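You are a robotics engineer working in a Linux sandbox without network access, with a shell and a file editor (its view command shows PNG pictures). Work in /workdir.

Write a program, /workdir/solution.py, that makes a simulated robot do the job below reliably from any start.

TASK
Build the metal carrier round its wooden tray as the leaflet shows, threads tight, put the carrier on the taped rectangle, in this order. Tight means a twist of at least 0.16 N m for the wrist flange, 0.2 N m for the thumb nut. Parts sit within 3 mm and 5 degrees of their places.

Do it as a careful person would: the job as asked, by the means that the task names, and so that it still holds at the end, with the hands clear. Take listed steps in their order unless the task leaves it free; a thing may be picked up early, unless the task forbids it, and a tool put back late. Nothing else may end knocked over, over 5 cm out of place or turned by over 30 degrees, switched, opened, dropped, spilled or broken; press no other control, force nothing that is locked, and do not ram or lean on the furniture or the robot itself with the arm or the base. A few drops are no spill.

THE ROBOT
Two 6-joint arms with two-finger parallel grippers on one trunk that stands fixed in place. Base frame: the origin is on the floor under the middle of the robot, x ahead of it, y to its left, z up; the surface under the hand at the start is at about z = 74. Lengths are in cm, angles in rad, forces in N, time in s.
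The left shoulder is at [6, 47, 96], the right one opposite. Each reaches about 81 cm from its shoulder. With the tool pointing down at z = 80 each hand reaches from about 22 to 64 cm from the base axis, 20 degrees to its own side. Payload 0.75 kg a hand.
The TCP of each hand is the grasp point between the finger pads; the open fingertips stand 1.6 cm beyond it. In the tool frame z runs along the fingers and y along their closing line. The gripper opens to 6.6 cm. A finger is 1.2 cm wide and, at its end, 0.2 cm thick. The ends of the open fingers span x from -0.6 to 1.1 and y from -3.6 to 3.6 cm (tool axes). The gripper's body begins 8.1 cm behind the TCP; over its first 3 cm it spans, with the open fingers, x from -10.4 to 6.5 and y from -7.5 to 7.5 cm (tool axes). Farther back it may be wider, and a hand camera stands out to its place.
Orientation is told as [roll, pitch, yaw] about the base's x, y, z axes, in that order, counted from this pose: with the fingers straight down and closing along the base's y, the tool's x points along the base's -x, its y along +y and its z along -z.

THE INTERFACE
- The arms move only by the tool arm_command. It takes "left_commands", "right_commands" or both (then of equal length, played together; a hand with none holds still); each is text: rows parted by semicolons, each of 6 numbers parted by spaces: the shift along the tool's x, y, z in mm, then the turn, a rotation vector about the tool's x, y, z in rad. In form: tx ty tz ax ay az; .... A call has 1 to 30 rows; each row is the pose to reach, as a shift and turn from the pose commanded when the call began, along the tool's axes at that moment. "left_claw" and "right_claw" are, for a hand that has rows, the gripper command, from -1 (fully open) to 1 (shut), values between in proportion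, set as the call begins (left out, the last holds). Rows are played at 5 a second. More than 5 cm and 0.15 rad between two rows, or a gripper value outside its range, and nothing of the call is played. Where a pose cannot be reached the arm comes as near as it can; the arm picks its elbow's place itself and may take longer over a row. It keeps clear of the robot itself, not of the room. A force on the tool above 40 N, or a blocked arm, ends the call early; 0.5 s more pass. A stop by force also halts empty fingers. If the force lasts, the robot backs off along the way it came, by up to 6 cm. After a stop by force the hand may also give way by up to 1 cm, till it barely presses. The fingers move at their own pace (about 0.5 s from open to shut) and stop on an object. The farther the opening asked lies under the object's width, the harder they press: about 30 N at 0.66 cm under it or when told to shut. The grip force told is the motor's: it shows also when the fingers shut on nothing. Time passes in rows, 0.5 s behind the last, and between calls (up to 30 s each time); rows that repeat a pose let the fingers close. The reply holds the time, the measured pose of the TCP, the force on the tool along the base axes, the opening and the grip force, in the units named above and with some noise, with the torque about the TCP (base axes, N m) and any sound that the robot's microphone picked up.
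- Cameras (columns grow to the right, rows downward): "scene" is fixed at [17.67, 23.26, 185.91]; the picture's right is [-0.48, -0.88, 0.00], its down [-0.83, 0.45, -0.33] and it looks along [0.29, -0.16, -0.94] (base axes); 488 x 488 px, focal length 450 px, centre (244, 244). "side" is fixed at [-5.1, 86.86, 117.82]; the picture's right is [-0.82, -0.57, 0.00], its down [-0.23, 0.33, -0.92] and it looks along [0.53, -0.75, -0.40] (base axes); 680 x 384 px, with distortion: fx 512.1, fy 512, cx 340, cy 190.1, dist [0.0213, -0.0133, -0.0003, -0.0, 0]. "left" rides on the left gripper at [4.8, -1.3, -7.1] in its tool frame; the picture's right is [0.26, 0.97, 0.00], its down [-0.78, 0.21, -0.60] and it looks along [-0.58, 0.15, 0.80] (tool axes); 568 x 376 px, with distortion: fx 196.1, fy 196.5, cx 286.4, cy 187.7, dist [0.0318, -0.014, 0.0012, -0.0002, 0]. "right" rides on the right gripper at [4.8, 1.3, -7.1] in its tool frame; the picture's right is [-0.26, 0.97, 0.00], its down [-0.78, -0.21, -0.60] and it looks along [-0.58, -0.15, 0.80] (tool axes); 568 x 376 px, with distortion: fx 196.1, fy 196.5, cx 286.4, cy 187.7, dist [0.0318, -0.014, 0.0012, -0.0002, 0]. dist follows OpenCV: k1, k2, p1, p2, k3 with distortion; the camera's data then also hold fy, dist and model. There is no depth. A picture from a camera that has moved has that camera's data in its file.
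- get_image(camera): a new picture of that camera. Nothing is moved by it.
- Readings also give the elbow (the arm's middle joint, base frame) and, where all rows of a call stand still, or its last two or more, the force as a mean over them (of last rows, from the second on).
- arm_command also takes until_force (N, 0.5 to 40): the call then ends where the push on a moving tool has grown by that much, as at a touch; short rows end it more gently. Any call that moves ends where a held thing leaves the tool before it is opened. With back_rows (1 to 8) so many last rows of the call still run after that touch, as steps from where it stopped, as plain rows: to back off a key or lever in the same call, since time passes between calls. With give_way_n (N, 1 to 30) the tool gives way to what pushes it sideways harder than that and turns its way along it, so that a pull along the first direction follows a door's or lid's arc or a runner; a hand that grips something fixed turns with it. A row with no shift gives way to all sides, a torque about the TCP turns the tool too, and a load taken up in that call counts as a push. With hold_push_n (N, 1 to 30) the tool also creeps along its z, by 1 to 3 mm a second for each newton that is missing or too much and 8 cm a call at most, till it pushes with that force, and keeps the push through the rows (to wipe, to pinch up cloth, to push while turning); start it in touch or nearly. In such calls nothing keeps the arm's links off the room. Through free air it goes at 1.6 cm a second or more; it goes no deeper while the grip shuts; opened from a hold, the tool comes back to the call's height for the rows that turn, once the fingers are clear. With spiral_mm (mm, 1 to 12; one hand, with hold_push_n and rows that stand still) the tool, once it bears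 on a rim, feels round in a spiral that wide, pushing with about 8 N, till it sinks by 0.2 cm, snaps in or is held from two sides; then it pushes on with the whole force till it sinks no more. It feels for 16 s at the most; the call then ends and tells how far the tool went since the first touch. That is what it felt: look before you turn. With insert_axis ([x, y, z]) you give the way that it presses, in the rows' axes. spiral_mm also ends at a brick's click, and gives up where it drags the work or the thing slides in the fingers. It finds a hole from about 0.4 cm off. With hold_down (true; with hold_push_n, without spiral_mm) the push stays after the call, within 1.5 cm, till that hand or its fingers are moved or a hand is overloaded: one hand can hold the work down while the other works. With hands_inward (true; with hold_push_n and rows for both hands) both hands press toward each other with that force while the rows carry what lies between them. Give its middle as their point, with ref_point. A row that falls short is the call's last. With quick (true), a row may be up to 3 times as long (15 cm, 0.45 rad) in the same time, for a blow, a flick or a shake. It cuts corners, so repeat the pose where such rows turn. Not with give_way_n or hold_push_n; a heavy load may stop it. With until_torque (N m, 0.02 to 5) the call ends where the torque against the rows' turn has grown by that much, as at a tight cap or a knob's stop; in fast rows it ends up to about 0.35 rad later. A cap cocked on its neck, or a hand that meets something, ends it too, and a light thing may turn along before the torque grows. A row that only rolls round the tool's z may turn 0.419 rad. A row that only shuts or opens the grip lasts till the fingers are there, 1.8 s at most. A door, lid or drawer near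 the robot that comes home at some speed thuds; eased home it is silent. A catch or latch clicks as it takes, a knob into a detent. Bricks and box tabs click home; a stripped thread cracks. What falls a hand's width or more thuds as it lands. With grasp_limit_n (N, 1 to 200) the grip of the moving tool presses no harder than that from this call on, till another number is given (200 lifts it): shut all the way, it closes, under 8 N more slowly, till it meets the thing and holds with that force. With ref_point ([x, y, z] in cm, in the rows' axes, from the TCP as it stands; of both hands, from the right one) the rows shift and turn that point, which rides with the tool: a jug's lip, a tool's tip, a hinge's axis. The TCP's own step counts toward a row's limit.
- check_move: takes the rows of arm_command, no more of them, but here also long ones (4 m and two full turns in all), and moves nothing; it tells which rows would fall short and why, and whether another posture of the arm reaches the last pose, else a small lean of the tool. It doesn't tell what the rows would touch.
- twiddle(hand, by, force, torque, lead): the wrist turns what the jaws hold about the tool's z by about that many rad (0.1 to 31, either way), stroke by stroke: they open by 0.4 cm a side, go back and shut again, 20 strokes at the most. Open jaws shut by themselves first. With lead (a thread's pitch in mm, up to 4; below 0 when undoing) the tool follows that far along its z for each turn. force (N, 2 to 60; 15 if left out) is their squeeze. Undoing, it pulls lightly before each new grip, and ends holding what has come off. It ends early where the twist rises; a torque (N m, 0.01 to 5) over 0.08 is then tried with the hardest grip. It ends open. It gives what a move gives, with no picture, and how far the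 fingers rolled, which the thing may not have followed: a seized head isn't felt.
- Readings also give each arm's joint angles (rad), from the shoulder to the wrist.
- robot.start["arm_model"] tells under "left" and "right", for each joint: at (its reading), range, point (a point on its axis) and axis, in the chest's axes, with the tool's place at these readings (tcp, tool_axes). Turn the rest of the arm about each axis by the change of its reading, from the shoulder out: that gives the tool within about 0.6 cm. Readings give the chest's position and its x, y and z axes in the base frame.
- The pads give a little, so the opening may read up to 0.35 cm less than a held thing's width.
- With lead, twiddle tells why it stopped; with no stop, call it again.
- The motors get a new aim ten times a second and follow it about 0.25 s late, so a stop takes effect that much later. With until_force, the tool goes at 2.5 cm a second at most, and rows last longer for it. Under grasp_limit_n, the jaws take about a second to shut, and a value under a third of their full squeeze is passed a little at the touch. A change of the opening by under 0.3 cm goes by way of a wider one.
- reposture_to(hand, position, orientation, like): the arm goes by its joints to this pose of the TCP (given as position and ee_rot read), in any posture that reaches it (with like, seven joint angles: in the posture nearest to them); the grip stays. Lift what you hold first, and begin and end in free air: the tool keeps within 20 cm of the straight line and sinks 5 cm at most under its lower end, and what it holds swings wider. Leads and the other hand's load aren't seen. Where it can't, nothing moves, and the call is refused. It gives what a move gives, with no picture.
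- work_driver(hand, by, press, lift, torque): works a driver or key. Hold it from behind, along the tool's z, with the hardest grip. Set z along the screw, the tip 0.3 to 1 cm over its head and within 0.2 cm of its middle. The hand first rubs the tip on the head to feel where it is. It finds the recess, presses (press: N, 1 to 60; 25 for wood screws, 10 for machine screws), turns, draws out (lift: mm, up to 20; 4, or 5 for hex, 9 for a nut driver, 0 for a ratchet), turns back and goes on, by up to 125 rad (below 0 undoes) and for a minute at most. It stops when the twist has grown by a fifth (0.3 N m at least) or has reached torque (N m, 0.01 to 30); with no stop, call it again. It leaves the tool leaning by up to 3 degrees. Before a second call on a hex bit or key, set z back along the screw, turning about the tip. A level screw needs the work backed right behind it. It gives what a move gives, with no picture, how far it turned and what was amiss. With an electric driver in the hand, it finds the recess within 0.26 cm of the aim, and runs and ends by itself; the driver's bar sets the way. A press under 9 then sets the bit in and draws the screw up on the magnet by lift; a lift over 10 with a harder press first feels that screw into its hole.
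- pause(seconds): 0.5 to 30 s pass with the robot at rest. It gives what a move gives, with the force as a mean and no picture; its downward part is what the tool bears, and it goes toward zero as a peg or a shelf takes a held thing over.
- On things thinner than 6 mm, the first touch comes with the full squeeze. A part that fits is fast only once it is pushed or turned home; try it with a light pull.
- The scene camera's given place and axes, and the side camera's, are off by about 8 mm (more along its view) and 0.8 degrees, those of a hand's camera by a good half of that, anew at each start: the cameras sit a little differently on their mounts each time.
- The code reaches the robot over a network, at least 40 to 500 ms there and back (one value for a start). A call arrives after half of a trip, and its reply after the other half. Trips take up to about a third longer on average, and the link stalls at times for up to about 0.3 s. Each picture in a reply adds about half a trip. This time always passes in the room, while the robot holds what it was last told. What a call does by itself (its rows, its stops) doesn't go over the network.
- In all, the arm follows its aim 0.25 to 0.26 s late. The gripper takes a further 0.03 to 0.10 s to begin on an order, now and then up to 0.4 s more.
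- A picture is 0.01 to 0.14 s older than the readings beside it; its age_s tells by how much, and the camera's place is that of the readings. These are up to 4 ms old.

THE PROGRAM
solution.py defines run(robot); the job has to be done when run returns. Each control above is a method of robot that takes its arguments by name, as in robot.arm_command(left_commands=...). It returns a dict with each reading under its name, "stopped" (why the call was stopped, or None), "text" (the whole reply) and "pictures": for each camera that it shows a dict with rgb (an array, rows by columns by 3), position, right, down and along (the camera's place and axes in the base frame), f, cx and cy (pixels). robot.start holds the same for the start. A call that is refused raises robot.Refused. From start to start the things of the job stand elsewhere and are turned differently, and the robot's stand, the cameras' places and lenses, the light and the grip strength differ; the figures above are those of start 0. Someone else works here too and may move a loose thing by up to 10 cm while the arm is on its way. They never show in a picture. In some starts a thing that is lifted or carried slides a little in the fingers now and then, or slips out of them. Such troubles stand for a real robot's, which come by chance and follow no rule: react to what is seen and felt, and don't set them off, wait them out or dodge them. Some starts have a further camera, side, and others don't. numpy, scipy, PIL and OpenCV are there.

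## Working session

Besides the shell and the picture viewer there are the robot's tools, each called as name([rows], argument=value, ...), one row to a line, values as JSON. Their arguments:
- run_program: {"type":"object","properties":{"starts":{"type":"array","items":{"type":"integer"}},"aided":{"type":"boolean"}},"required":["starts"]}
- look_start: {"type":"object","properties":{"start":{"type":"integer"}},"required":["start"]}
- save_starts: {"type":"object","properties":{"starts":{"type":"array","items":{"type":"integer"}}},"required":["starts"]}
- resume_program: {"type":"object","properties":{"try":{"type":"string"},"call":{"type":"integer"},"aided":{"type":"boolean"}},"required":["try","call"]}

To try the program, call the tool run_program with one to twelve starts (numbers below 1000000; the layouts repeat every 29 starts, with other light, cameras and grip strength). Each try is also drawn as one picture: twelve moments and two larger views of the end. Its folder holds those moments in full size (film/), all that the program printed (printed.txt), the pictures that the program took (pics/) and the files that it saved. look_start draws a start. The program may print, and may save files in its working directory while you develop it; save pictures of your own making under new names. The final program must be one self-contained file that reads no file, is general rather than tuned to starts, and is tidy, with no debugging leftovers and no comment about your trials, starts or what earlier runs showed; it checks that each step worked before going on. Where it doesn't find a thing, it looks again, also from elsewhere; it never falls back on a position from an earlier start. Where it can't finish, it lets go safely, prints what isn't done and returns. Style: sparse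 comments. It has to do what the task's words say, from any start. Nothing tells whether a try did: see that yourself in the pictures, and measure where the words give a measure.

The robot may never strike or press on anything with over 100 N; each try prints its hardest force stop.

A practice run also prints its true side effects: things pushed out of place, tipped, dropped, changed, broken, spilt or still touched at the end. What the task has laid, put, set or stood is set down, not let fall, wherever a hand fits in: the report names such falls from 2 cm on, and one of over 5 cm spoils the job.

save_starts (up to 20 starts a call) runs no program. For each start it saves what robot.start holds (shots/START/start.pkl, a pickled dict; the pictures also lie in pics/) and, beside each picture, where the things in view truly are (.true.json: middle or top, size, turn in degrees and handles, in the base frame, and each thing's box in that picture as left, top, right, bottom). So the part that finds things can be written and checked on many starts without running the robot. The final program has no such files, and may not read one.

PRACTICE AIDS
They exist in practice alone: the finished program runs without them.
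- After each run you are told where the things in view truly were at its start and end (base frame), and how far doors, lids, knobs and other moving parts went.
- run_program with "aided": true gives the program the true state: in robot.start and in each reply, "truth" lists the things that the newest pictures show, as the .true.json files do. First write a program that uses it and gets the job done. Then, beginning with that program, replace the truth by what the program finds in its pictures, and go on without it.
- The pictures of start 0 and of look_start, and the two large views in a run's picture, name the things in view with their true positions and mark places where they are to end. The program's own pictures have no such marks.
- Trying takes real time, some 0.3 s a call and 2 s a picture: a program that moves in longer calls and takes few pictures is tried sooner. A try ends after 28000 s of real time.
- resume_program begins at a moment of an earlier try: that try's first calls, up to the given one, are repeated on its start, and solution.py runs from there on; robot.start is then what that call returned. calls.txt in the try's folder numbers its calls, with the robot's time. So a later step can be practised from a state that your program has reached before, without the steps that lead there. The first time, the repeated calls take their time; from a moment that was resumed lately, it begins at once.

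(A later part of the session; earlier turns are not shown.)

View /workdir/v/a.png

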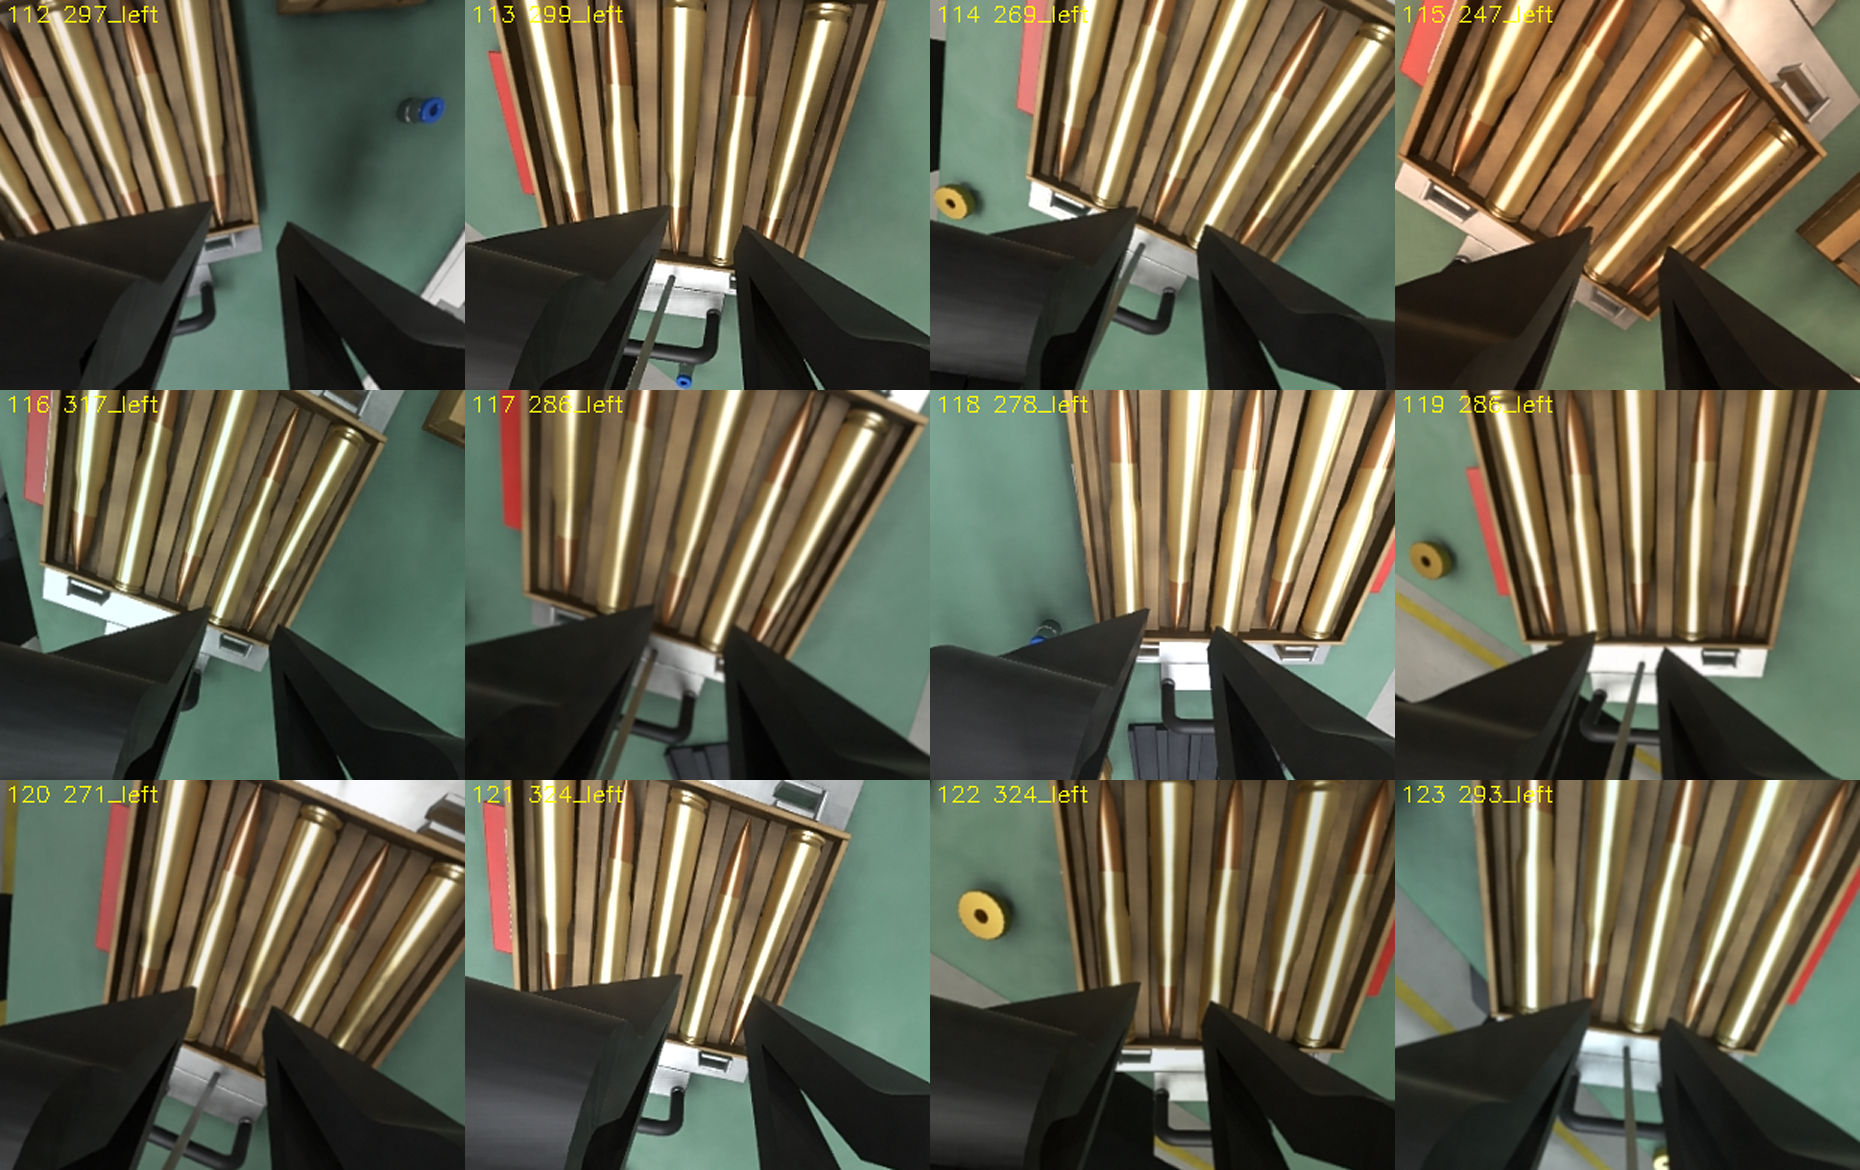

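View /workdir/v/b.png

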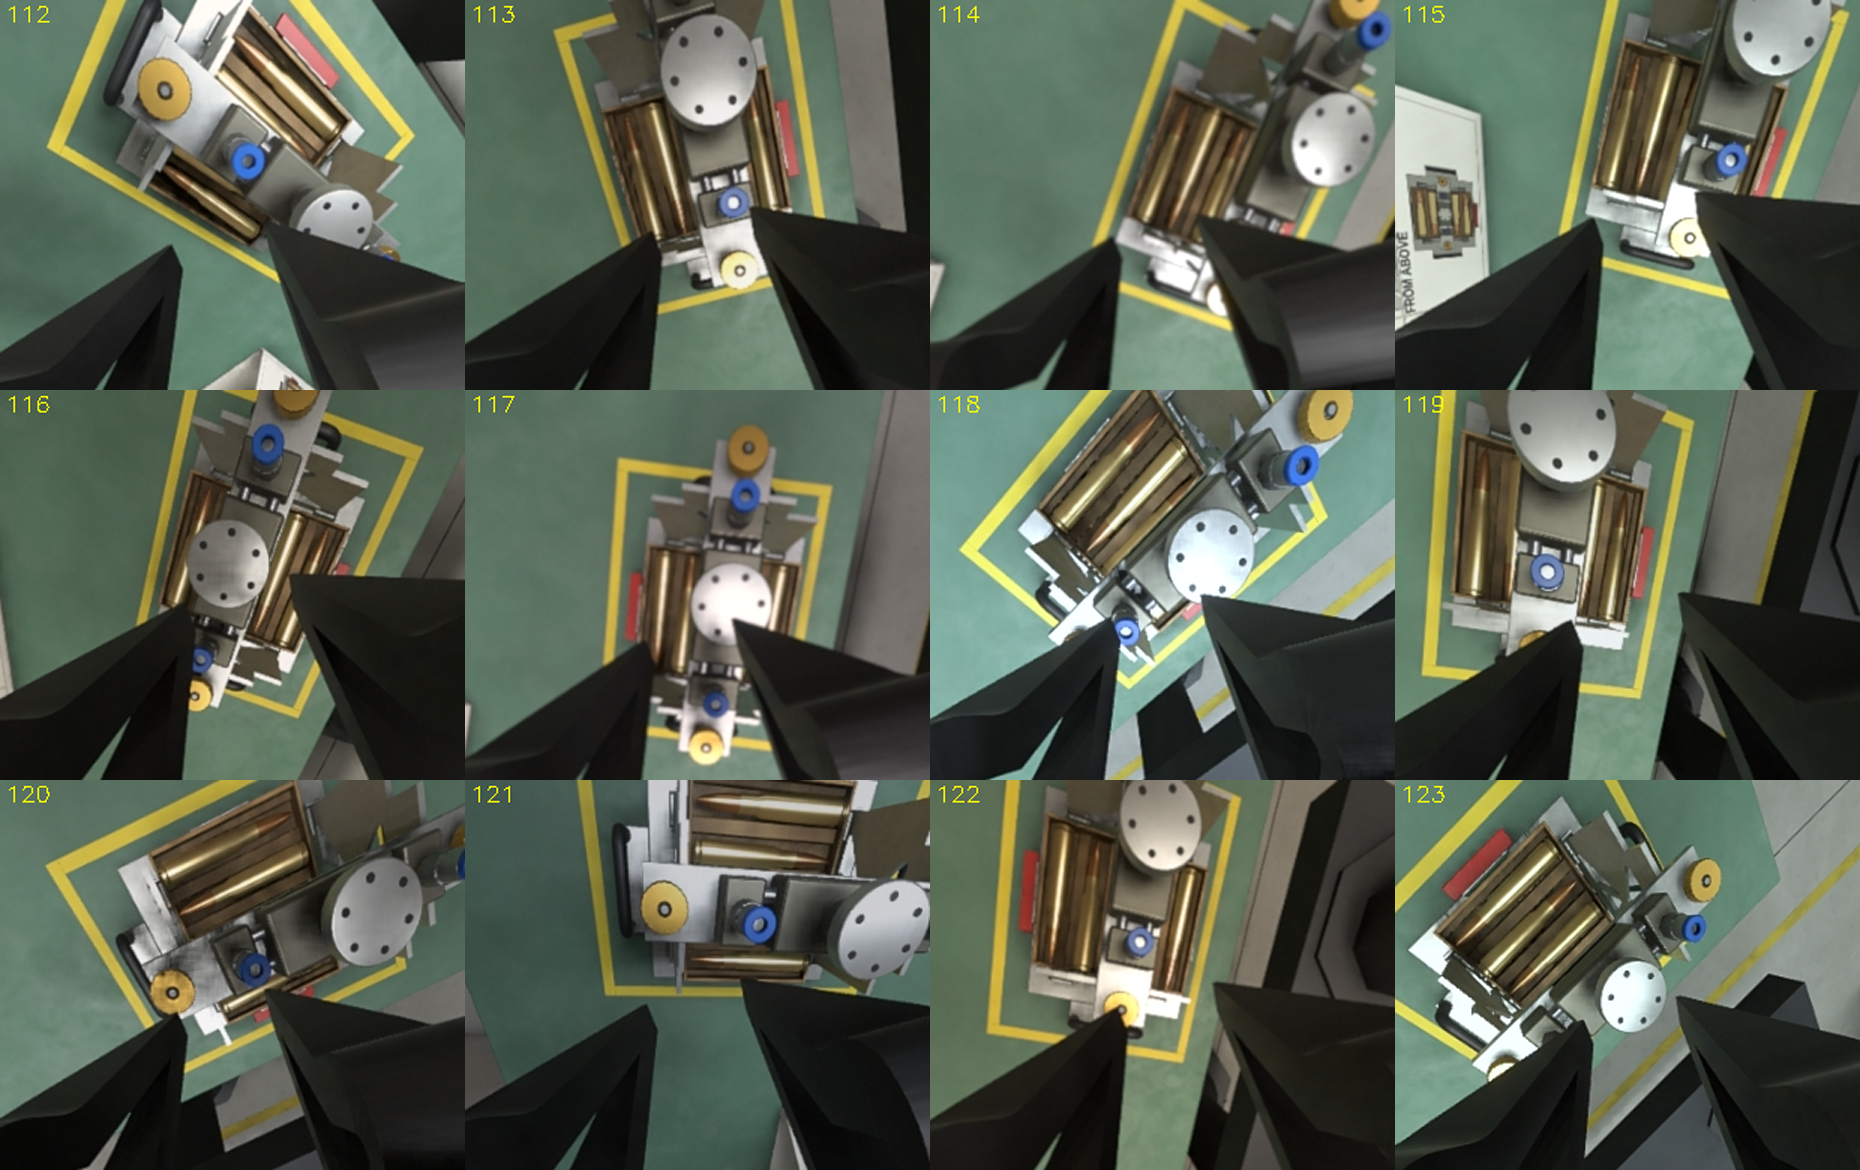

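```bash
cd /workdir; cmp solution.py runs/026_start112/solution.py && echo "identical to the version run"; grep -n "^import\|^from" solution.py; grep -nE "open\(|pickle|imread|imwrite|np\.load|truth|print\(" solution.py; grep -nE "#" solution.py | grep -v "# -----" | cut -c1-170; grep -niE "trial|earlier run|start [0-9]|debug|TODO" solution.py; cat runs/026_start1*/printed.txt | sort | uniq -c
```

```text
identical to the version run
2:import contextlib
3:import copy
4:import functools
5:import itertools
7:import cv2
8:import numpy as np
9:from scipy.ndimage import grey_dilation
10:from scipy.optimize import linear_sum_assignment
11:from scipy.sparse.csgraph import dijkstra
12:from scipy.spatial import ConvexHull
13:from scipy.spatial.transform import Rotation
3037:    print("Not done: " + "; ".join(job.undone) if job.undone else "The carrier is built and stands on the rectangle.")
1568:        enough = 0.68 if thing is self.tray and thing.mark and thing.last is None else 0.55  # its grooves look alike
2576:            for short in (0, 0.4, 0.8, 1.2, 1.6):  # the fingertips may stand out beyond it
     12 The carrier is built and stands on the rectangle.
```

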